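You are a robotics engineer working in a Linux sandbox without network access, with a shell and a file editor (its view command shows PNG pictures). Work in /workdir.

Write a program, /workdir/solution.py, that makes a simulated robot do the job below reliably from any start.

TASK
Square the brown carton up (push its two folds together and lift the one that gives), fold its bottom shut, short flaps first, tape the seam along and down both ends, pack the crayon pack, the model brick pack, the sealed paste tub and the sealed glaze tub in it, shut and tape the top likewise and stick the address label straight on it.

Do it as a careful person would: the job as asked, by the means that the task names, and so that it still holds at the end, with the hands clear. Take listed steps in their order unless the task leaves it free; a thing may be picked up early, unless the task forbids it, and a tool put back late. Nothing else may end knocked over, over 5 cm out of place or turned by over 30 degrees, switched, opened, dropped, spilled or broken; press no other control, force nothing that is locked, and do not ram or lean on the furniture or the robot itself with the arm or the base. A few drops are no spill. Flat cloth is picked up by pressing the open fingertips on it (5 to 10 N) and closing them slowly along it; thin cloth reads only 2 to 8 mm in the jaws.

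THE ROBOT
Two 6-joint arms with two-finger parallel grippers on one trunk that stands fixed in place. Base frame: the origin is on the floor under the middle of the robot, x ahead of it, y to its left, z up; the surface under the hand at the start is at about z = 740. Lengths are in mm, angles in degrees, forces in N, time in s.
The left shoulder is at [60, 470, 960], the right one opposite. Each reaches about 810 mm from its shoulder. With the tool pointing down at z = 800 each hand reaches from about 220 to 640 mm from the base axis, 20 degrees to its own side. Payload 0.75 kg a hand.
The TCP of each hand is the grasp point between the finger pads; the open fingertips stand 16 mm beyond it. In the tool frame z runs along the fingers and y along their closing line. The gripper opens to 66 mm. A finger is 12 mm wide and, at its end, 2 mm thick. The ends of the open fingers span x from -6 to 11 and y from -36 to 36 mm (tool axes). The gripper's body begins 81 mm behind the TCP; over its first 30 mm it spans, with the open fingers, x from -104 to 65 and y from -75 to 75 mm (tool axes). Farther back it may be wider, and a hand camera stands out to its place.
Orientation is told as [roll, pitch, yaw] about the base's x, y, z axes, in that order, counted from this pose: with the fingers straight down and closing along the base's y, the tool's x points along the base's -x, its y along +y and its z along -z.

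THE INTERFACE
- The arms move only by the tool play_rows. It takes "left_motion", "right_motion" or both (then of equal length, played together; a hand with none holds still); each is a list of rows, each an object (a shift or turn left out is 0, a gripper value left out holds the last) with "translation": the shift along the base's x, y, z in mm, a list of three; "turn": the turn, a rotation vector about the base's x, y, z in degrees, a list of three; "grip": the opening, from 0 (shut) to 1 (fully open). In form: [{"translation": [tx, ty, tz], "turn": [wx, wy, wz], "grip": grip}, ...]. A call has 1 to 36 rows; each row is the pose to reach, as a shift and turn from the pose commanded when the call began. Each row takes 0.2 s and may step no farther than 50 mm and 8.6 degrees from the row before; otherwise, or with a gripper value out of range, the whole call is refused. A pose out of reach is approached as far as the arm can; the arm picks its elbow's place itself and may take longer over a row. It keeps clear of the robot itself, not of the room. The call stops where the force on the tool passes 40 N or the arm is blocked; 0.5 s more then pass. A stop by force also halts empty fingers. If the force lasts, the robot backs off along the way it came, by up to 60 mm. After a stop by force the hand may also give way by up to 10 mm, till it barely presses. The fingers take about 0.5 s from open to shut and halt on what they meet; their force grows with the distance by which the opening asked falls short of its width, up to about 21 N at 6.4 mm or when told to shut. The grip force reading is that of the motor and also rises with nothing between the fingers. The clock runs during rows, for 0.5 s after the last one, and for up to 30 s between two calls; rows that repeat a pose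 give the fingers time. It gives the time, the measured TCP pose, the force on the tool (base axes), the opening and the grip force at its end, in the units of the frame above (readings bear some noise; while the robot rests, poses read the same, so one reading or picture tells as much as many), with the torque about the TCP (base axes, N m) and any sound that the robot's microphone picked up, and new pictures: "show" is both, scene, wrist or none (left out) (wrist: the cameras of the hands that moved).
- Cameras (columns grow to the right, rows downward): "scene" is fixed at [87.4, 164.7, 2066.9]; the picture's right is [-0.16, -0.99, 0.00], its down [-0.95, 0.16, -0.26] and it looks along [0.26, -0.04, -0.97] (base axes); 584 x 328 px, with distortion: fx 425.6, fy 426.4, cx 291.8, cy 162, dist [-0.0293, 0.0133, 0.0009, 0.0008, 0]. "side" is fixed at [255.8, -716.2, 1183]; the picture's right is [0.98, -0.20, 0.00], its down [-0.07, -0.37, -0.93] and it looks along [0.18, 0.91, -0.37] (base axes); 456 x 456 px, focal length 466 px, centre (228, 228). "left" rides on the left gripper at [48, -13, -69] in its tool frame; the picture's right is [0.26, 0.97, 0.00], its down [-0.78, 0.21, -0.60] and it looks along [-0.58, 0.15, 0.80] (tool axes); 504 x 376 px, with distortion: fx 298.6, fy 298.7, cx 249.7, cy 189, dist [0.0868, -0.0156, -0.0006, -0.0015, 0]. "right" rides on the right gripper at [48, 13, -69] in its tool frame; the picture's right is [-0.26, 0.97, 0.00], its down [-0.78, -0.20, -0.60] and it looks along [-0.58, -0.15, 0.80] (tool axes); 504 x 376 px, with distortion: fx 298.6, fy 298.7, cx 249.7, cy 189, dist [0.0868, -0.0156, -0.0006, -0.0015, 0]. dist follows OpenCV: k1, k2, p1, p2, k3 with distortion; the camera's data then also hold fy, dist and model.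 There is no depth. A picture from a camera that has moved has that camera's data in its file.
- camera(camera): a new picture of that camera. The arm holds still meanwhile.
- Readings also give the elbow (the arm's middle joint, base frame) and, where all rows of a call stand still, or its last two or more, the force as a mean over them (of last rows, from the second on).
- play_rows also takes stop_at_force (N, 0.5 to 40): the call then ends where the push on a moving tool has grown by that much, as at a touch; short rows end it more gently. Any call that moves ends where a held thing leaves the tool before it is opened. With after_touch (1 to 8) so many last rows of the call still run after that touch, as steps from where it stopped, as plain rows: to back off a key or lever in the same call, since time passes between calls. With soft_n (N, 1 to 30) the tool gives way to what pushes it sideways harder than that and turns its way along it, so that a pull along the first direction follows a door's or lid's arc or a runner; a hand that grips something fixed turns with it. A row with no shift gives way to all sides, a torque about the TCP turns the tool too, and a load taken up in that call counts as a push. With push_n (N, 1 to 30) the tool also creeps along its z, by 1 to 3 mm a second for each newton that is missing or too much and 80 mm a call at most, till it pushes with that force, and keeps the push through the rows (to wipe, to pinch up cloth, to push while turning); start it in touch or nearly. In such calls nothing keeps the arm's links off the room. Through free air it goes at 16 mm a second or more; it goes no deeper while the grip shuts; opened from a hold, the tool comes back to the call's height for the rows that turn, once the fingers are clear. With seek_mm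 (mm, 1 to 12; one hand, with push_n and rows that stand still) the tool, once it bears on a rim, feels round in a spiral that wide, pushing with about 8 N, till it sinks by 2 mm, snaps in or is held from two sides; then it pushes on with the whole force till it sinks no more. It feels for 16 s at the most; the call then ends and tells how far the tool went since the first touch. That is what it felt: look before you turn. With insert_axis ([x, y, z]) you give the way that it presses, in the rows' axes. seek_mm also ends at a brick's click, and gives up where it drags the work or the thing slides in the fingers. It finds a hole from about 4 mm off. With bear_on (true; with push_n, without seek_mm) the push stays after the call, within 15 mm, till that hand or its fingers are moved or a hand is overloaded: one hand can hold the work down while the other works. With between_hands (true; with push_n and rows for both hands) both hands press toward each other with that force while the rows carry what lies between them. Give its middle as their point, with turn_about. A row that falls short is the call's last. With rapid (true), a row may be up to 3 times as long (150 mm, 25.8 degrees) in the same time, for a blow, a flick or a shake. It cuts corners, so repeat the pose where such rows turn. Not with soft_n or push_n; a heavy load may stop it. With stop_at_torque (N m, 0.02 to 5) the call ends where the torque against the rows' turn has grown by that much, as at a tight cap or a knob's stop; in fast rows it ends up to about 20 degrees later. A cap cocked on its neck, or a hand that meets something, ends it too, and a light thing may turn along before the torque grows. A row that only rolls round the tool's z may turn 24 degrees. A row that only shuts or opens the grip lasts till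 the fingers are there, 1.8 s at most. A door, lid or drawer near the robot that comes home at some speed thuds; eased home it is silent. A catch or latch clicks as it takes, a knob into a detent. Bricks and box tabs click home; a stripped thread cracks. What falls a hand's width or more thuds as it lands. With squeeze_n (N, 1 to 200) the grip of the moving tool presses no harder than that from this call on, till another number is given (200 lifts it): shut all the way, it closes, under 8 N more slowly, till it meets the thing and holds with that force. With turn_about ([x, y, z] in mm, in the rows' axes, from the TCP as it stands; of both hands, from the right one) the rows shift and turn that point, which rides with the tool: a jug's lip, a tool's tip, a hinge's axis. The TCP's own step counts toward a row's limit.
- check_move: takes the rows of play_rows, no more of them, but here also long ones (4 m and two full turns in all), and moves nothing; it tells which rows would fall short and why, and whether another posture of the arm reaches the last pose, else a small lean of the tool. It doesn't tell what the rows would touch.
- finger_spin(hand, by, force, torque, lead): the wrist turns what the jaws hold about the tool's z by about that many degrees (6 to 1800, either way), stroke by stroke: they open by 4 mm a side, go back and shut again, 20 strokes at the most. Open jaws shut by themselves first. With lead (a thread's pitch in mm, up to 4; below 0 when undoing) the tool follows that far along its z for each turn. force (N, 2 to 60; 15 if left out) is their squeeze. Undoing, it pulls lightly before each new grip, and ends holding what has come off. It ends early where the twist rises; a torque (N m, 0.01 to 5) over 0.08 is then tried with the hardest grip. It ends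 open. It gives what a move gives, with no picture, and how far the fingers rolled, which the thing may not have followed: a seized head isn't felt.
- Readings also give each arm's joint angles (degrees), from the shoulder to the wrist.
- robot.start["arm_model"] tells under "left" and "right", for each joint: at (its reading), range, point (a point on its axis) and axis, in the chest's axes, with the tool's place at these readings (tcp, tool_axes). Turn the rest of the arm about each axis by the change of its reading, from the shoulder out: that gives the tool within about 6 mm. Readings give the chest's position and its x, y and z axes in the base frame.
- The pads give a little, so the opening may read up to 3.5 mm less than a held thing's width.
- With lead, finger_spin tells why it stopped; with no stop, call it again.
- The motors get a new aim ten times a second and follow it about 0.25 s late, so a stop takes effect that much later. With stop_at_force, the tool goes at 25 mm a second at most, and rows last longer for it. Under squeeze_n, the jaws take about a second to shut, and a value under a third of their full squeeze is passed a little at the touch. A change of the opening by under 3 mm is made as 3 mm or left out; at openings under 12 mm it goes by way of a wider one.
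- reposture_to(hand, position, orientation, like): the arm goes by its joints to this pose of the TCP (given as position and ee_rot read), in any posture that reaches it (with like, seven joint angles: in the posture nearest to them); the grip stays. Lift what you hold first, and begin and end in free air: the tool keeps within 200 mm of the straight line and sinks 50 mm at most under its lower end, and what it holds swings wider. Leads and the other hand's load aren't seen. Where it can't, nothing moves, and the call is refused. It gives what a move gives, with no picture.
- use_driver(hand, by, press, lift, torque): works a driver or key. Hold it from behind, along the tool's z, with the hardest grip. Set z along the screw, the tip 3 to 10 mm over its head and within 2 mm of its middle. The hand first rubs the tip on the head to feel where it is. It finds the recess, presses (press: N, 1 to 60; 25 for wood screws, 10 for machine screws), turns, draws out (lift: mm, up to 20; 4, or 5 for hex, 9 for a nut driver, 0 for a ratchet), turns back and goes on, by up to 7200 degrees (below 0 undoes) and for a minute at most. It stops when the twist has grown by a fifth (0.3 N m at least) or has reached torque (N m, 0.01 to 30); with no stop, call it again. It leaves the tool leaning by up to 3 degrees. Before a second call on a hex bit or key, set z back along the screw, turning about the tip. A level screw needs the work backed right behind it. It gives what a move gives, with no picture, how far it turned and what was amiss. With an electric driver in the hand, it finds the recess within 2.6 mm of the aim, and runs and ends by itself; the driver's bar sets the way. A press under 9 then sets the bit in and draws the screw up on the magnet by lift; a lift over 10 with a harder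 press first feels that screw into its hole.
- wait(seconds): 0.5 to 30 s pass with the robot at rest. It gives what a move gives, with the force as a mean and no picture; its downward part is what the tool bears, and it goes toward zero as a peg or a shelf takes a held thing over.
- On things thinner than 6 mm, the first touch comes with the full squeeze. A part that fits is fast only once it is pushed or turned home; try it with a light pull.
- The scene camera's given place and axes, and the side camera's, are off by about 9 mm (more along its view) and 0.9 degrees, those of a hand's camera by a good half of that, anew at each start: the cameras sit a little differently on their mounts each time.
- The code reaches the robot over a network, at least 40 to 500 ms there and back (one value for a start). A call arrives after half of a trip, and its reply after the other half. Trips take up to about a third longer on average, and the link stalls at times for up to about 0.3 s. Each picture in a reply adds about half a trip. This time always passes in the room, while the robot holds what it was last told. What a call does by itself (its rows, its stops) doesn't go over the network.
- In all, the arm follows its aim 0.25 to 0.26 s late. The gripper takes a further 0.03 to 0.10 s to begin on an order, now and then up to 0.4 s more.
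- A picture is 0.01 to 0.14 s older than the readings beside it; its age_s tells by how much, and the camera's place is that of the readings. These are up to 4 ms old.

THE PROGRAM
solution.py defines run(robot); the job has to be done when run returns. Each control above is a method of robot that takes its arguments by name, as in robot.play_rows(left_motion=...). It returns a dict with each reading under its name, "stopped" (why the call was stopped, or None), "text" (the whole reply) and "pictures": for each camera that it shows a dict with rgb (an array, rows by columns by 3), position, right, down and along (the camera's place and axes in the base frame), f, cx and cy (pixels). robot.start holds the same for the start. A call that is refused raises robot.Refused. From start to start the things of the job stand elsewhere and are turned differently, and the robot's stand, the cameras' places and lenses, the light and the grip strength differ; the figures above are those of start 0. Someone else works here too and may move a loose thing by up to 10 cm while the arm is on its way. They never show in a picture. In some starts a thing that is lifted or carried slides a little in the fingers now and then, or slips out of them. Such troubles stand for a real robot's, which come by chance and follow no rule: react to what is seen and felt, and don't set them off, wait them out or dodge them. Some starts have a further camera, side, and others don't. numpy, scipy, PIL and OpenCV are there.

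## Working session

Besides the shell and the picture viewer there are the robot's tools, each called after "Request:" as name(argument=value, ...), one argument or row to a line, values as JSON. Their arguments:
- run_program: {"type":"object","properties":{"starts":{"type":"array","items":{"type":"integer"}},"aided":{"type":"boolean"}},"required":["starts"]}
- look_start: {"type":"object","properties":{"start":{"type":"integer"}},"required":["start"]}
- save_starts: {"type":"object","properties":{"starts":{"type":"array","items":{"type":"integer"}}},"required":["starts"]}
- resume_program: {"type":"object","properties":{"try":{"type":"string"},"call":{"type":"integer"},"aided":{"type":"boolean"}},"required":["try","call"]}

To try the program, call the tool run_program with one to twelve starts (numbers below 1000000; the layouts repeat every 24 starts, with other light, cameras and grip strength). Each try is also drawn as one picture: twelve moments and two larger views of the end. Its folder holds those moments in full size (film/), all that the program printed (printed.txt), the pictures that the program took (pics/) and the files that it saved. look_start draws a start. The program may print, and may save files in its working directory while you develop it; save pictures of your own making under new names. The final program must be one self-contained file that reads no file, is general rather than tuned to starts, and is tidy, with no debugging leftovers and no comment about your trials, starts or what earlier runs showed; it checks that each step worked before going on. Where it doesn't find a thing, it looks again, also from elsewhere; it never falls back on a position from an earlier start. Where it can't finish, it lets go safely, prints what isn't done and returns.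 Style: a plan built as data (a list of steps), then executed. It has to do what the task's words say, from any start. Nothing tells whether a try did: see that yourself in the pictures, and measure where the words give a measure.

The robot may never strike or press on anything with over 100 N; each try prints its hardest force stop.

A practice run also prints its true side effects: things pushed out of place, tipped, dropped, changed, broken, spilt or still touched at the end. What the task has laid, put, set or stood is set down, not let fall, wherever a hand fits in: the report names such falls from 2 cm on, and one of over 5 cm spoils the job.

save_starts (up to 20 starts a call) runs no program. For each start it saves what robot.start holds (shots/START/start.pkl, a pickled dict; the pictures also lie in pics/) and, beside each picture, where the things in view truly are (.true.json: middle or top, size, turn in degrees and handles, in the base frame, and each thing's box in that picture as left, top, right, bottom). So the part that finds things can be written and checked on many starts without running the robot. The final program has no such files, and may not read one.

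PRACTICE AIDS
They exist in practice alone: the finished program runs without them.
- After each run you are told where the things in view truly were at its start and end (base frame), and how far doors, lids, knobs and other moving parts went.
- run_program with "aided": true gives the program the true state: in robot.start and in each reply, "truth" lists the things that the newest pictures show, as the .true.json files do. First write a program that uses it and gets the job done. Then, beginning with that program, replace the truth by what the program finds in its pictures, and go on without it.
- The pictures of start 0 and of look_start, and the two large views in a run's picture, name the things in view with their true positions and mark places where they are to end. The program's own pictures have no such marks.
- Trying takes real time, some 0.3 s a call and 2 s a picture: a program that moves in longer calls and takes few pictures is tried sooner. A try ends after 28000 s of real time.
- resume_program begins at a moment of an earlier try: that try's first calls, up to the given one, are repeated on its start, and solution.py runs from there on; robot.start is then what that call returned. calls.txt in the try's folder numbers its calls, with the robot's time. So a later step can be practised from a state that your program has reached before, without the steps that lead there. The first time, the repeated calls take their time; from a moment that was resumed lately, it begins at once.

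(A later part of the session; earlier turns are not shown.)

```bash
cd /workdir; cat src/arm.py
```

```text
import re

import cv2
import numpy as np
from scipy.optimize import least_squares
from scipy.spatial.transform import Rotation

A = np.array
X, Y, Z = np.eye(3)
DOWN = np.diag([-1.0, 1.0, -1.0])
TABLE = 740.0


def unit(v):
    v = np.asarray(v, float)
    return v / np.linalg.norm(v)


def rx(a):
    c, s = np.cos(np.radians(a)), np.sin(np.radians(a))
    return A([[1.0, 0, 0], [0, c, -s], [0, s, c]])


def ry(a):
    c, s = np.cos(np.radians(a)), np.sin(np.radians(a))
    return A([[c, 0, s], [0, 1.0, 0], [-s, 0, c]])


def rz(a):
    c, s = np.cos(np.radians(a)), np.sin(np.radians(a))
    return A([[c, -s, 0], [s, c, 0], [0, 0, 1.0]])


def turn(w):
    return cv2.Rodrigues(np.radians(np.asarray(w, float)))[0]


def turn_of(R):
    return np.degrees(Rotation.from_matrix(R).as_rotvec())


def wrap(a, period=360.0):
    return (a + period / 2) % period - period / 2


class Pose:
    """A place (mm) and three axes (the columns of R)."""

    def __init__(self, p=(0, 0, 0), R=None):
        self.p = np.asarray(p, float)
        self.R = np.eye(3) if R is None else R

    def __matmul__(self, other):
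        return Pose(self.p + self.R @ other.p, self.R @ other.R)

    def __call__(self, points):
        return self.p + np.asarray(points, float) @ self.R.T

    def __add__(self, shift):
        return Pose(self.p + np.asarray(shift, float), self.R)

    def inv(self):
        return Pose(-self.R.T @ self.p, self.R.T)

    def toward(self, other, share):
        return Pose(self.p + (other.p - self.p) * share, turn(turn_of(other.R @ self.R.T) * share) @ self.R)

    def apart(self, other):
        return np.linalg.norm(other.p - self.p), np.linalg.norm(turn_of(other.R @ self.R.T))


def axes(z, y):
    """Tool axes with the fingers along z and the closing line as near to y as may be."""
    z = unit(z)
    y = unit(np.asarray(y, float) - z * (z @ y))
    return np.column_stack([np.cross(y, z), y, z])


def tilt(bearing, angle, roll=0):
    """Tool axes with the fingers tipped from straight down toward a bearing."""
    return rz(bearing) @ ry(-angle) @ DOWN @ rz(roll)


def tip_at(place, R, x=2.8, y=0.0):
    """The pose that brings a point at the fingers' ends to this place."""
    return Pose(A(place, float) - R @ A([x, y, 16]), R)


def bearing_of(v):
    return np.degrees(np.arctan2(v[1], v[0]))


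class Failed(Exception):
    pass


class Unreachable(Failed):
    pass


class Stopped(Failed):
    pass


LIMITS = A([[-175, 175], [-104, 70], [8, 178], [-175, 175], [-105, 126], [-175, 175]], float)
UPPER, FORE, HAND = np.hypot(60, 300), 300.0, 199.7
GIVE = A([.69, .16, .15, .7, .5, 6.0])
FRICTION, LOAD_FRICTION = A([.1, .2, .33, .22, .22, 0]), A([0, .6, 0, 0, 0, 0])


class Arm:
    def __init__(self, name):
        self.name = name
        self.side = 1.0 if name == 'right' else -1.0
        self.shoulder = A([60, -470 * self.side, 960.0])
        self.error = np.zeros(11)
        along = unit([-.5765, -.152 * self.side, .8028])
        self.mount = Pose([48.1, 12.8 * self.side, -69.7], axes(along, np.cross(along, [-.2556 * self.side, .9668, 0])))
        self.q = self.goal = self.aim = None
        self.trim, self.lead, self.drift = np.zeros((3, 6))
        self.gap = 66.0
        self.force = np.zeros(3)
        self.take(None)

    def take(self, name, carried=(), load=None, point=(2.8, 0, 16)):
        """What the hand holds: its balls, its mass and the middle of that, and the point that it presses with (tool axes)."""
        self.holds, self.carried, self.load, self.point = name, A(carried, float).reshape(-1, 4), load, A(point, float)

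    def chain(self, q):
        g = self.side
        upper = rz(g * q[0]) @ ry(q[1])
        fore = upper @ ry(q[2])
        elbow = self.shoulder + upper @ A([60, 0, 300.0])
        wrist = elbow + fore[:, 2] * FORE
        rolled = fore @ rz(g * q[3])
        R = rolled @ ry(q[4]) @ rz(g * q[5])
        joints = [g * Z, upper[:, 1], upper[:, 1], g * fore[:, 2], rolled[:, 1], g * R[:, 2]]
        return Pose(wrist + R[:, 2] * HAND, R), elbow, wrist, joints

    def solve(self, pose, near):
        w = pose.p - pose.R[:, 2] * HAND - self.shoulder
        d = np.linalg.norm(w)
        if not 60 < d < UPPER + FORE - .01:
            raise Unreachable(self.name)
        swing = np.degrees(np.arctan2(w[1], w[0]))
        lean = np.degrees(np.arctan2(np.hypot(w[0], w[1]), w[2]))
        lift = lean - np.degrees(np.arccos((UPPER ** 2 + d * d - FORE ** 2) / (2 * UPPER * d)) + np.arctan2(60, 300))
        fore = lean + np.degrees(np.arccos((FORE ** 2 + d * d - UPPER ** 2) / (2 * FORE * d)))
        M = (rz(swing) @ ry(fore)).T @ pose.R
        bend = np.degrees(np.arccos(np.clip(M[2, 2], -1, 1)))
        roll, spin = np.degrees(np.arctan2([M[1, 2], M[2, 1]], [M[0, 2], -M[2, 0]])) * self.side
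        both = [A([swing * self.side, lift, fore - lift, wrap(roll + k), s * bend, wrap(spin + k)])
                for s, k in ((1, 0), (-1, 180))]
        return min(both, key=lambda q: np.abs(q - near)[3:].sum())

    def base(self, error):
        R = turn([error[9], error[10], 0])
        return Pose(self.shoulder - R @ self.shoulder + error[6:9], R)

    def fk(self, q, error=None):
        error = self.error if error is None else error
        return self.base(error) @ self.chain(q + error[:6])[0]

    def ik(self, pose, near=None):
        near = A([0, 0, 0, 0, 60.0, 0]) if near is None else near
        return self.solve(self.base(self.error).inv() @ pose, near + self.error[:6]) - self.error[:6]

    def sag(self, q, force=np.zeros(3)):
        """How far the joints give under the arm's weight, its load and a force that it exerts."""
        tool, elbow, wrist, joints = self.chain(q)
        loads = [(-7.8 * Z, self.shoulder * .35 + elbow * .65, 1), (-7.4 * Z, elbow * .45 + wrist * .55, 2),
                 (-6.9 * Z, tool([-15, 0, -130]), 5), (-force, tool(self.point), 5)]
        if self.load:
            loads.append((-9.81 * self.load[0] * Z, tool(self.load[1]), 5))
        pivots = A([self.shoulder, self.shoulder, elbow, wrist, wrist, wrist])
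        torque = sum((np.cross(at - pivots, f) * joints).sum(1) * (np.arange(6) <= last) for f, at, last in loads)
        return GIVE * torque / 1000

    def motor_aim(self, q, force, drift=0.0):
        """What to command so that the joints get to q, drifting that way (-1 to 1) against their friction."""
        sag = self.sag(q, force)
        return self.chain(q - sag + (FRICTION + LOAD_FRICTION * np.abs(sag)) * drift + self.trim + self.lead)[0]

    def make_up(self, firm):
        """The shoulder's swing gives way most to a load; a firm arm is aimed off by what it misses."""
        most = .9 * abs(self.sag(self.goal, self.force)[0]) * firm
        self.lead[0] = np.clip(self.lead[0] + self.goal[0] - self.q[0], -most, most)

    @property
    def pose(self):
        return self.fk(self.q)

    @property
    def target(self):
        return self.fk(self.goal)


def room(q):
    return np.minimum(q - LIMITS[:, 0], LIMITS[:, 1] - q).min()


class Rig:
    def __init__(self, robot):
        self.robot = robot
        self.L, self.R = Arm('left'), Arm('right')
        self.arms = (self.L, self.R)
        self.stopped, self.sounds = None, ''
        self.read(robot.start)
        for arm in self.arms:
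            arm.goal = arm.q
            arm.aim = arm.chain(arm.q - arm.sag(arm.q))[0]

    def read(self, reply):
        self.reply = reply
        for arm in self.arms:
            q = np.delete(A(reply[arm.name + '_joint angles'], float), 2)
            R = Rotation.from_euler('xyz', reply[arm.name + '_ee_rot'], degrees=True).as_matrix() @ DOWN
            try:
                fine = arm.solve(Pose(reply[arm.name + '_position'], R), q)
            except Unreachable:
                fine = q
            arm.q = fine if np.abs(fine - q).max() < .4 else q
            arm.gap = reply[arm.name + '_finger_gap']

    def sync(self, arm, q, force=None):
        """Command a pose outright, so that the shifts which follow start from a known one."""
        force = arm.force if force is None else force
        aim = arm.motor_aim(q, force) if np.abs(q - arm.q).max() < 12 else None
        arm.goal = q if aim else arm.q
        aim = aim or arm.motor_aim(arm.q, force)
        angles = Rotation.from_matrix(aim.R @ DOWN).as_euler('xyz', degrees=True)
        try:
            self.read(self.robot.reposture_to(hand=arm.name, position=aim.p.tolist(), orientation=angles.tolist(), like=np.insert(arm.goal, 2, 0).tolist()))
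        except self.robot.Refused:
            if not self.stopped:
                return
        arm.aim = aim

    def rows_for(self, tracks, hold, forces):
        """Each arm's joint angles, force and motor aim, from where it is on, in steps that the robot accepts."""
        count, rows = max(len(t) for t in tracks.values()), {}
        for arm, track in tracks.items():
            track = list(track) + [track[-1]] * (count + hold - len(track))
            given = np.vstack([arm.force, forces.get(arm, arm.force)])
            at = np.arange(1, len(track) + 1) / count
            rows[arm], drift = [(arm.goal, arm.force, arm.aim)], np.zeros(6)
            for q, force in zip(track, np.column_stack([np.interp(at, (0, 1), f) for f in given.T])):
                drift = np.clip(drift + (q - rows[arm][-1][0]) / .06, -1, 1)
                rows[arm].append((q, force, arm.motor_aim(q, force, drift)))
            arm.drift = np.where(drift == 0, arm.drift, drift)
        for i in range(count + hold, 0, -1):
            parts = int(max(max(A(r[i - 1][2].apart(r[i][2])) / [44, 7.8]) for r in rows.values())) + 1
            for r in rows.values():
                (q0, _, aim0), (q, force, aim) = r[i - 1:i + 1]
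                r[i:i] = [(q0 + (q - q0) * k / parts, force, aim0.toward(aim, k / parts)) for k in range(1, parts)]
        return rows

    def send(self, aims, grips=()):
        call = {}
        for arm, poses in aims.items():
            grip = {'grip': float(np.clip(grips[arm] / 66, 0, 1))} if arm in grips else {}
            call[arm.name + '_motion'] = [dict(translation=(aim.p - arm.aim.p).tolist(), turn=turn_of(aim.R @ arm.aim.R.T).tolist(), **grip) for aim in poses]
        self.read(self.robot.play_rows(**call))
        for arm, poses in aims.items():
            arm.aim = poses[-1]
        self.stopped = self.reply['stopped']
        self.sounds += ''.join(line for line in self.reply['text'].splitlines() if line.startswith('heard'))

    def take_up_friction(self, arm, track):
        """A loaded, stretched arm's friction would read as a blow if it all came within one call."""
        steps = np.diff([arm.goal] + list(track), axis=0)
        if arm.load and arm.goal[2] < 80 and (steps * steps[0] >= 0)[:, 1:3].all() and steps.any():
            self.send({arm: [arm.motor_aim(arm.goal, arm.force, .9 * np.clip(steps.sum(0) / .06, -1, 1))]})

    def play(self, tracks, grips=(), hold=0, forces=None, persist=4):
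        """tracks: each arm's joint angles, row by row; forces: what each is to exert by the end."""
        self.sounds = ''
        for arm, track in tracks.items():
            self.take_up_friction(arm, track)
        rows = self.rows_for(tracks, hold, forces or {})
        done, count = 1, len(rows[arm])
        while done < count:
            end = min(count, done + 34)
            for arm in rows:
                end = next((i for i in range(done + 1, end) if arm.aim.apart(rows[arm][i][2])[1] > 165), end)
            aims = {}
            for arm in rows:
                arm.goal, arm.force, last = rows[arm][end - 1]
                aims[arm] = [row[2] for row in rows[arm][done:end]] + [last, arm.motor_aim(arm.goal, arm.force)]
            self.send(aims, grips)
            if not self.stopped:
                done = end
            elif persist and self.false_alarm(rows):
                row = re.search(r'in row (\d+)', self.stopped)
                done = min(done + int(row[1]) - 1 if row else end, end - 1)
                for arm in rows:
                    arm.goal, arm.force, _ = rows[arm][done - 1]
                self.resume()
                persist -= 1
            else:
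                for arm in self.arms if 'measured one' in self.stopped else rows:
                    arm.force, arm.trim, arm.lead = np.zeros(3), np.zeros(6), np.zeros(6)
                    self.sync(arm, arm.q)
                raise Stopped(self.stopped)

    def resume(self):
        """A stop drops both arms' commands; this takes them up again, the one that presses less first and without its force."""
        for _ in range(3):
            for arm in sorted(self.arms, key=lambda arm: -arm.force[2]):
                self.sync(arm, arm.goal, arm.force * (arm.force[2] < -5))
            if not self.reply['stopped']:
                break

    def false_alarm(self, arms):
        """A flap that slides along the fingers counts as a thing lost, and a stretched arm's friction reads as a great force."""
        if 'left the tool' in self.stopped:
            return not any(arm.holds and arm.gap < 1 for arm in arms)
        return 'force on the tool' in self.stopped and any(arm.name in self.stopped and arm.q[2] < 85 for arm in arms)

    def tracks(self, paths, speed, spin):
        paths = {arm: list(p) if isinstance(p, (list, tuple)) else [p] for arm, p in paths.items()}
        legs = max(len(p) for p in paths.values())
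        paths = {arm: [arm.target] + p + [p[-1]] * (legs - len(p)) for arm, p in paths.items()}
        tracks = {arm: [arm.goal] for arm in paths}
        for i in range(legs):
            n = max(max(d / speed, a / spin) for d, a in (p[i].apart(p[i + 1]) for p in paths.values()))
            n = max(1, int(np.ceil(n * 5)))
            for arm, p in paths.items():
                for k in range(1, n + 1):
                    q = arm.ik(p[i].toward(p[i + 1], k / n), tracks[arm][-1])
                    if room(q) < 0 or np.abs(q - tracks[arm][-1]).max() > 40:
                        raise Unreachable(f'{arm.name} {q.round()}')
                    tracks[arm].append(q)
        return {arm: t[1:] for arm, t in tracks.items()}

    def move(self, paths, speed=100, spin=25, **options):
        self.play(self.tracks(paths, speed, spin), **options)

    def swing(self, goals, **options):
        """Straight in joint space."""
        n = 1
        for arm, q in goals.items():
            arm.trim = np.zeros(6)
            poses = [arm.fk(arm.goal + (q - arm.goal) * u) for u in np.linspace(0, 1, 11)]
            n = max(n, max(max(d / 30, a / 6) for d, a in (a.apart(b) for a, b in zip(poses, poses[1:]))) * 10)
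        n = int(np.ceil(n))
        self.play({arm: [arm.goal + (q - arm.goal) * k / n for k in range(1, n + 1)] for arm, q in goals.items()}, **options)

    def settle(self, *arms, tries=2, within=1.0):
        """Backs each joint off a little and comes up again from the same side, aiming off by what it missed."""
        for _ in range(tries):
            off = [arm for arm in arms if any(A(arm.pose.apart(arm.target)) > [within, .5])]
            if not off:
                break
            for arm in off:
                arm.trim = np.clip(arm.trim + arm.goal - arm.q, -2, 2)
            self.play({arm: [arm.goal - .2 * np.where(arm.drift < 0, -1, 1)] * 2 + [arm.goal] for arm in off}, hold=1)

    def grip(self, gaps, hold=3, **options):
        self.play({arm: [arm.goal] for arm in gaps}, grips=gaps, hold=hold, **options)
```

```bash
cd /workdir; cat src/eyes.py src/find.py
```

```text
from moves import *

# ---------------------------------------------------------------- getting about, looking, and learning the arms' errors

ARM_SPREAD = A([1, 1, 1, 3, 3, 3, 6, 6, 6, .4, .4])
MOUNT_SPREAD = A([.6, .5, .6, .25, .25, .25])
ROOM = {'table': Block(Pose([600, 0, TABLE - 100]), [1600, 2000, 200]),
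        'bench': Block(Pose([-120, 0, 735]), [600, 2000, 200]),
        'trunk': Block(Pose([-200, 0, 1000]), [440, 600, 800]),
        'leaflet': Block(Pose([790, -75, 850], ry(36)), [150, 750, 380]),
        'wall': Block(Pose([400, 722, 1200]), [1600, 200, 1200]),
        'left corner': Block(Pose([950, 620, 900]), [300, 260, 400]),
        'right side': Block(Pose([600, -740, TABLE]), [800, 400, 110])}


def flat_carton(x, y, yaw):
    return Carton(Pose([x, y, TABLE + 5.9], rz(yaw) @ np.column_stack([Y, Z, X])), 2.0)


def offset_of(pose, other):
    """The nudge that takes other to pose."""
    shift, twist = pose.p - other.p, turn_of(pose.R @ other.R.T)
    return A([shift[0], shift[1], twist[2], shift[2], twist[0], twist[1]])


def follow(arm, path, near, closely):
    track = [arm.ik(path[0], near)]
    for a, b in zip(path, path[1:]):
        count = int(max(A(a.apart(b)) / [15, 4])) + 1 if closely else 1
        for k in range(count):
            track.append(arm.ik(a.toward(b, (k + 1) / count) if closely else b, track[-1]))
    return A(track)


def postures(arm, path, closely=True):
    """The joint angles along a path, for each way of bending the wrist that can follow it."""
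    try:
        q = arm.ik(path[0])
        tracks = [follow(arm, path, near, closely) for near in (q, A([*q[:3], wrap(q[3] + 180), -q[4], wrap(q[5] + 180)]))]
    except Unreachable:
        return []
    return [t for t in tracks if min(map(room, t)) > 1 and np.abs(np.diff(t, axis=0)).max(initial=0) < (40 if closely else 100)]


def gaze(arm, at, bearing, rise, distance, roll=0):
    """The hand's pose that shows a place clear of the fingers, from that bearing and angle of rise."""
    ray = -rz(bearing) @ ry(-rise) @ X
    camera = axes(ray, rz(bearing) @ ry(-rise) @ Z) @ rz(roll) @ rx(-10)
    return Pose(at - ray * distance, camera) @ arm.mount.inv()


class Eyes(Rig):
    def __init__(self, robot):
        super().__init__(robot)
        self.things = {'all on the table': [Block(Pose([600, 0, TABLE]), [800, 1200, 160])]}
        self.room, self.places = dict(ROOM), {}
        self.carton, self.taped = None, False
        self.scene_error = Pose()

    def other(self, arm):
        return self.L if arm is self.R else self.R

    def idle(self):
        return [arm for arm in self.arms if not arm.holds and not arm.force.any()]

    def obstacles(self, without=None):
        return list(self.room.values()) + [block for name, blocks in self.things.items() if name != without for block in blocks]

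    def space(self, arm, gap=None, extra=()):
        other = self.other(arm)
        blocks = self.obstacles() + list(extra) + list(self.carton.blocks().values() if self.carton and arm.holds != 'carton' else [])
        return Space(arm, blocks, balls(other, other.goal, other.gap), gap)

    def travel(self, arm, path, gap=None, extra=()):
        """Through free air to the first pose of a path, in a posture that can follow the rest."""
        tracks = postures(arm, path if isinstance(path, list) else [path])
        if not tracks:
            raise Unreachable(f'the {arm.name} arm cannot reach')
        best = max(tracks, key=lambda t: min(20, *map(room, t)) - np.abs(t[0] - arm.goal).sum() / 100)
        self.go(arm, best[0], gap, extra)

    def go(self, arm, q, gap=None, extra=()):
        other = self.other(arm)
        if self.space(arm, gap).distances(q)[-1] < 12 and other in self.idle():
            self.park(other)
        way = self.space(arm, gap, extra).route(arm.goal, q)
        if gap is not None and abs(gap - arm.gap) > 1.5:
            self.grip({arm: gap})
        for via in way:
            self.swing({arm: via})
        self.sync(arm, q)

    def park(self, *arms):
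        for arm in arms or self.idle():
            place = tip_at([290, -430 * arm.side, 1030], tilt(0, 10))
            if arm.target.apart(place)[0] > 60:
                self.travel(arm, place)

    def look(self, arm, at, bearing=None, rise=60, distance=330, margin=35, extra=()):
        """A picture of a place from the reachable spot nearest to the one asked for."""
        bearing = bearing_of(arm.shoulder - at) if bearing is None else bearing
        space = self.space(arm, None if arm.holds else 66, extra)
        changes = np.random.default_rng(2).normal(size=(900, 4)) * np.linspace(0, 1, 900)[:, None] ** .7
        for change in sorted(changes, key=np.linalg.norm):
            b, r, d, roll = A([bearing, rise, distance, 0]) + change * [25, 12, 45, 50]
            found = [t[0] for t in postures(arm, [gaze(arm, at, b, min(r, 100), d, roll)]) if room(t[0]) > 8 and abs(t[0, 4]) > 8]
            found = [q for q in found if space.clearance(q) > margin]
            if found:
                self.go(arm, min(found, key=lambda q: np.abs(q - arm.goal).sum()), None if arm.holds else 66, extra)
                return self.view(arm)
        raise Unreachable(f'no place for the {arm.name} hand to look from')

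    def picture(self, camera):
        reply = self.robot.camera(camera=camera)
        if 'left_position' in reply:
            self.read(reply)
        return reply['pictures'][camera]

    def view(self, arm):
        other, picture = self.other(arm), self.picture(arm.name)
        view = View(picture, arm.pose @ arm.mount)
        for side in (-1, 1):
            view.hide_hull(arm.pose(finger_corners(arm.gap, side)))
        view.hide_balls(*balls(other, other.q, other.gap, load=False))
        return view

    def overview(self):
        picture = self.picture('scene')
        view = View(picture, Pose(picture['position'], np.column_stack([picture[k] for k in ('right', 'down', 'along')])) @ self.scene_error)
        for arm in self.arms:
            view.hide_balls(*balls(arm, arm.q, arm.gap, load=False))
        return view

    def spot_flat_carton(self, view):
        """Where a card-coloured rectangle of its size fits best on the table."""
        grid = np.stack(np.meshgrid(np.arange(80, 900, 5.), np.arange(-600, 500, 5.), [TABLE + 12], indexing='ij'), -1)[:, :, 0]
        level = ((view.sample(view.tinted('card'), view.project(grid)) * 2. - 1) * view.shows(grid)).astype(np.float32)
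        found = []
        for yaw in range(-60, 61, 4):
            within = (np.abs(np.stack(np.meshgrid(*[np.arange(-260, 261, 5.)] * 2, indexing='ij'), -1) @ rz(yaw)[:2, :2]) - [126, 184]).max(-1)
            score = cv2.filter2D(level, -1, np.float32(2 * (within < 0) - 1.) * (within < 20), borderType=cv2.BORDER_CONSTANT)
            found.append((score.max(), *grid.reshape(-1, 3)[score.argmax(), :2], yaw))
        score, *place = max(found)
        return flat_carton(*place) if score > 1800 else None

    def find_flat_carton(self):
        looks = [self.overview] + [lambda arm=arm, y=y: self.look(arm, A([430, y, TABLE]), rise=75, distance=480, margin=70)
                                   for arm, y in ((self.R, -100), (self.L, 50), (self.R, -250))]
        for look in looks:
            carton = self.spot_flat_carton(look())
            if carton:
                return carton
        raise Failed('the flat carton is not in sight')

    def telling_postures(self, arm, carton, count):
        """Postures to see the carton from, chosen so that together they tell most about the joints' errors."""
        space, chance, choices = self.space(arm, 66), np.random.default_rng(3), []
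        for _ in range(3000):
            pose = gaze(arm, carton.pose.p, *chance.uniform([-180, 42, 330, -180], [180, 90, 450, 180]))
            for q in (t[0] for t in postures(arm, [pose])):
                if len(choices) < 70 and room(q) > 14 and abs(q[4]) > 15 and space.clearance(q) > 75:
                    held = pose.inv() @ carton.pose
                    rates = A([offset_of(arm.fk(q, arm.error + e) @ held, carton.pose) for e in np.diag(ARM_SPREAD * .01)]) * 100
                    choices.append((q, rates / [.6, .6, .15, .6, .2, .2]))
        known, chosen = np.eye(11), []
        for _ in range(min(count, len(choices))):
            q, rates = choices.pop(int(np.argmax([np.linalg.slogdet(known + r @ r.T)[1] for _, r in choices])))
            known += rates @ rates.T
            chosen.append(q)
        order = [arm.goal]
        while chosen:
            order.append(chosen.pop(int(np.argmin([np.abs(q - order[-1]).sum() for q in chosen]))))
        return order[1:]

    def calibrate(self):
        """Learns each arm's joint and base errors from pictures of the flat carton."""
        for arm in self.arms:
            self.sync(arm, arm.q)
        self.park()
        self.grip({arm: 66 for arm in self.arms})
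        carton, sightings, mounts = self.find_flat_carton(), [], {}
        for arm in (self.R, self.L):
            seen = []
            for q in self.telling_postures(arm, carton, 9):
                self.go(arm, q)
                picture = self.picture(arm.name)
                seen.append((arm.q, picture, *find_mount(picture, arm.mount, arm.gap)))
            good = [mount.p for _, _, mount, fit in seen if fit.share > .6]
            if len(good) < 3:
                raise Failed('the fingers do not show clearly')
            mounts[arm] = arm.mount = Pose(np.median(good, 0), arm.mount.R)
            self.park(arm)
            for q, picture, _, _ in seen:
                tool = arm.fk(q)
                view = View(picture, tool @ arm.mount)
                for side in (-1, 1):
                    view.hide_hull(tool(finger_corners(66, side)))
                fits = [Fit([(view.edges('card'), True)], lambda x: carton.at(nudged(carton.pose, x)).shape(), A([26, 26, 5, 12, 3, 3]) * k) for k in (1, .4, 1.8)]
                fit = max(fits, key=lambda f: f.found - .4 * f.shown)
                if fit.share > .6 and fit.found > 90:
                    doubt = 9 * np.linalg.inv(fit.sureness + np.diag(fit.spread ** -2)) + np.diag([.35, .35, .06, .35, .06, .06]) ** 2
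                    sightings.append((arm, q, view.pose.inv() @ nudged(carton.pose, fit.x), np.linalg.cholesky(np.linalg.inv(doubt))))
        self.carton = self.adjust(carton, sightings, mounts)
        self.scene_error = self.camera_error(self.overview(), [7, 7, 12, .8, .8, .8])

    def camera_error(self, view, spread):
        """How the camera has to be shifted and turned for the carton to show where it is known to be."""
        def carton(x):
            return self.carton.at(view.pose @ Pose(x[:3], turn(x[3:])).inv() @ view.pose.inv() @ self.carton.pose)

        fit = Fit([(view.edges('card'), True)], lambda x: carton(x).shape(), spread)
        return Pose(fit.x[:3], turn(fit.x[3:])) if fit.share > .4 else Pose()

    def adjust(self, carton, sightings, mounts):
        """Sets the errors at which all sightings agree on one place of the carton, and gives the carton there."""
        share = {self.L: slice(3, 20), self.R: slice(20, 37)}
        spread = np.r_[100, 100, 30, ARM_SPREAD, MOUNT_SPREAD, ARM_SPREAD, MOUNT_SPREAD]

        def mount(arm, x):
            e = x[share[arm]]
            return Pose(mounts[arm].p + e[11:14], turn(e[14:]) @ mounts[arm].R)

        def misfits(x):
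            lying = nudged(carton.pose, x[:3])
            return A([offset_of(arm.fk(q, x[share[arm]][:11]) @ mount(arm, x) @ seen, lying) @ weight for arm, q, seen, weight in sightings])

        while min(sum(s[0] is arm for s in sightings) for arm in self.arms) >= 6:
            x = least_squares(lambda x: np.r_[misfits(x).ravel(), x / spread], np.zeros(37), x_scale=spread).x
            misfit = np.sqrt((misfits(x) ** 2).mean(1))
            self.note('calibration misfits', misfit)
            if misfit.max() < 2.2:
                for arm in self.arms:
                    arm.error, arm.mount = x[share[arm]][:11], mount(arm, x)
                return carton.at(nudged(carton.pose, x[:3]))
            del sightings[misfit.argmax()]
        raise Failed('the pictures of the flat carton do not agree')
from eyes import *

# ---------------------------------------------------------------- finding the things

SEARCH = [A([x, y, TABLE]) for y in (-380, 280, -50) for x in (400, 620)] + [A([450, y, TABLE]) for y in (-560, 480)]


def best_fit(pairs):
    return max(pairs, key=lambda pair: pair[1].found - .3 * pair[1].shown)


class Finder(Eyes):
    def nearer(self, place):
        return min(self.idle(), key=lambda arm: np.linalg.norm(arm.shoulder - place) + 100 * arm.side)

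    def know(self, name, pose):
        self.places[name], self.things[name] = pose, THINGS[name].blocks(pose)

    def glimpse(self, name):
        """Rough poses of a thing: where it was, where the scene camera sees it, and what the hands find."""
        if name in self.places:
            yield self.places[name]
        self.park()
        for spot in [None] + SEARCH:
            view = self.overview() if spot is None else self.look(self.nearer(spot), spot, rise=75, distance=420, margin=60)
            pose, score = THINGS[name].spot(view)
            if score > .35:
                yield pose

    def find(self, name):
        """Its pose, from two close pictures that agree."""
        body = THINGS[name]
        for pose in self.glimpse(name):
            views = []
            for rise, aside in ((78, 0), (50, 25), (65, -30), (80, 0)):
                middle = pose(body.middle)
                arm = self.nearer(middle)
                view = self.look(arm, middle, bearing_of(arm.shoulder - middle) + aside, rise, 220 + body.size[0])
                seen, score = body.spot(view, pose.p, 170)
                if score < .38:
                    break
                seen, fit = body.fit([view], seen, [5, 5, 4])
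                if fit.share < .35:
                    continue
                views = views + [view] if np.linalg.norm(seen.p - pose.p) < 14 else [view]
                pose = seen
                self.know(name, pose)
                if len(views) == 2:
                    if name in ITEMS and body.fit(views, pose, [5, 5, 3, 6])[0].p[2] < body.level - 5:
                        pose = pose + (TABLE - TRAY) * Z
                    self.know(name, body.fit(views, pose, [4, 4, 2])[0])
                    return self.places[name]
        raise Failed(f'the {name} is not to be found')

    def confirm(self, name, arm):
        """A last picture from just short of a thing: its pose as this hand sees it."""
        pose, fit = THINGS[name].fit([self.view(arm)], self.places[name], [3, 3, 2])
        if fit.share < .3 or fit.found < 12 or pose.apart(self.places[name])[0] > 8:
            raise Failed(f'the {name} is no longer where it was')
        return pose

    def survey(self):
        """Learns where the things stand that the arms have to keep clear of."""
        self.park()
        view = self.overview()
        for name, body in THINGS.items():
            pose, score = body.spot(view)
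            if score > .45 and name != 'tape gun':
                self.know(name, body.fit([view], pose, [4, 4, 4])[0])
            else:
                self.find(name)
        frame = Pose([0, 0, TABLE], self.places['crayon pack'].R)
        corners = frame.inv()(np.vstack([self.things[name][0].corners for name in ITEMS]))[:, :2]
        self.things['tray'] = [Block(frame @ Pose([*(corners.max(0) + corners.min(0)) / 2, 4]), [*np.ptp(corners, axis=0) + 22, 8])]
        self.things.pop('all on the table', None)
        self.push_leaflet_back()

    def push_leaflet_back(self):
        """The leaflet stands behind all the things."""
        points, leaflet = np.vstack([block.rim() for blocks in self.things.values() for block in blocks] + [self.carton.corners]), ROOM['leaflet']
        while leaflet.distance(points) < 10:
            leaflet = Block(leaflet.pose + 5 * X, leaflet.size)
        self.room['leaflet'] = leaflet

    def fit_carton(self, views, guess, spread, opening=0.0, flaps=(), give=0.0):
        """spread: how far its pose may be off; opening and give: how far its opening and the named upper flaps may be."""
        def carton(x):
            pose, x = nudged(guess.pose, x[:len(spread)]), x[len(spread):]
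            turned = {**guess.flaps, **{(wall, 'top'): guess.flaps[wall, 'top'] + a for wall, a in zip(flaps, x[1:])}}
            return Carton(pose, guess.opening, turned).opened(guess.opening + x[0])

        fit = Fit([(view.edges('card'), True) for view in views], lambda x: carton(x).shape(guess), [*spread, opening + .01] + [give] * len(flaps))
        return carton(fit.x), fit

    def scan_flap(self, views, carton, wall):
        """The angle of an upper flap, of all that it can have, at which the carton's edges show best."""
        def worth(angle):
            trial = carton.at(carton.pose)
            trial.set([wall], angle)
            found, shown = support([(view.edges('card'), True) for view in views], *trial.shape(), 2)
            return found - .35 * shown - abs(angle - expected) * .05

        expected = carton.flaps[wall, 'top']
        return max([expected, *np.arange(-98, 91 if wall in LONG else 100, 4.)], key=worth)

    def carton_views(self, aside):
        middle = self.carton.hull.pose.p
        views = [self.look(arm, middle, bearing_of(arm.shoulder - middle) + aside * arm.side, 52, 410) for arm in self.idle()]
        return views + [self.view(arm) for arm in self.arms if arm.force.any() and not arm.holds] + [self.overview()]

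    def other_guesses(self):
        """Where else, and how much more or less open, the carton may be."""
        carton = self.carton
        openings = (2, 15, 30, 45, 60) if carton.opening < 70 else carton.opening + A([0, 18, -18]) * (not self.taped)
        shifts = [NONE, *ring(45, 0, count=6), *ring(90, 0, count=10)]
        return [carton.at(carton.pose + shift).opened(opening) for opening in set(openings) for shift in shifts]

    def see_carton(self, flaps=(), spread=(10, 10, 4), opening=2.0):
        """Brings what is known of the carton up to date, the angles of the named upper flaps included."""
        def refined(carton):
            carton, _ = self.fit_carton(views, carton, spread, opening, flaps, 5)
            for wall in flaps:
                carton.set([wall], self.scan_flap(views, carton, wall))
            return self.fit_carton(views, carton, A(spread) / 3, opening / 2, flaps, 3)

        flaps = () if self.taped else flaps
        for aside in (0, 30, -25):
            views = self.carton_views(aside)
            carton, fit = refined(self.carton)
            if fit.share < (.42 if self.taped else .52):
                rough = best_fit(self.fit_carton(views, guess, [22, 22, 12], 4) for guess in self.other_guesses())
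                carton, fit = best_fit([(carton, fit), refined(rough[0])])
            if self.judge(carton, fit):
                moved, self.carton = self.carton.pose.apart(carton.pose)[0], carton
                if moved < 50:
                    return carton
        raise Failed('the carton does not show as expected')

    def judge(self, carton, fit):
        return fit.share > .4 and fit.found > 120

    def gun_grip(self, guess):
        """The right hand's pose on the gun: it may have drooped about the closing line and slid along the pads."""
        def grip(x):
            return tip_at(guess([2.8, 0, 16]) + x[[1, 3, 2]], ry(droop + x[0]) @ rx(x[4]) @ guess.R)

        view, hand, found = self.view(self.L), self.R.pose, []
        view.pose = view.pose @ self.camera_error(view, [1, 1, 1, .6, .6, .4])
        for droop in (0, -8, 8, -16, -24, -32, -40):
            _, fit = GUN_HEAD.fit([view], None, [4, 4, 2.5, 1, 1], lambda _, x: hand @ grip(x).inv())
            found.append((grip(fit.x), fit))
            if fit.share > .6:
                break
        return best_fit(found)

    def tape_cover(self, view, stations):
        """For each station, a frame on the carton's skin with y across the seam: whether tape lies there, or None where it doesn't show."""
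        across = np.r_[-8, 0, 8, -62, -52, 52, 62]
        redness = cv2.GaussianBlur(np.log((view.rgb[..., 0] + 6.) / (view.rgb[..., 2] + 6.)), (0, 0), 1)
        for station in stations:
            points = station(across[:, None] * Y)
            shown, values = view.shows(points), view.sample(redness, view.project(points))
            plain = shown[:3].all() and shown[3:].any() and unit(view.pose.p - station.p) @ station.R[:, 2] > .25
            yield values[:3].min() - np.median(values[3:][shown[3:]]) if plain else None

    def label_slip(self, view):
        """How the label has shifted and turned in the left hand's fingers, in that tool's axes."""
        def slip(x):
            return Pose([x[0], 0, x[1]], ry(x[2]))

        hand = self.L.pose
        fit = Fit([(view.edges('white'), True)], lambda x: ((hand @ slip(x))(hanging_label(25 + x[3])), []), [4, 4, 4, 10])
        return slip(fit.x), fit

    def see_in_carton(self, name):
        """The pose of a thing in the carton's frame, or None if it isn't there."""
        carton, body = self.carton, THINGS[name]
        rest = Pose([0, 0, carton.pose([0, 0, FLOOR + body.size[2] / 2])[2]])
        for rise in (88, 72):
            view = self.look(self.L, carton.pose.p, rise=rise, distance=300)
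            pose, score = body.spot(view, carton.pose.p, 115, rest)
            pose = carton.pose.inv() @ body.fit([view], pose, [4, 4, 4], screens=carton.blocks().values())[0]
            if score > .3 and (np.abs(pose.p[:2]) < [95, 60]).all():
                return pose
        return None
```

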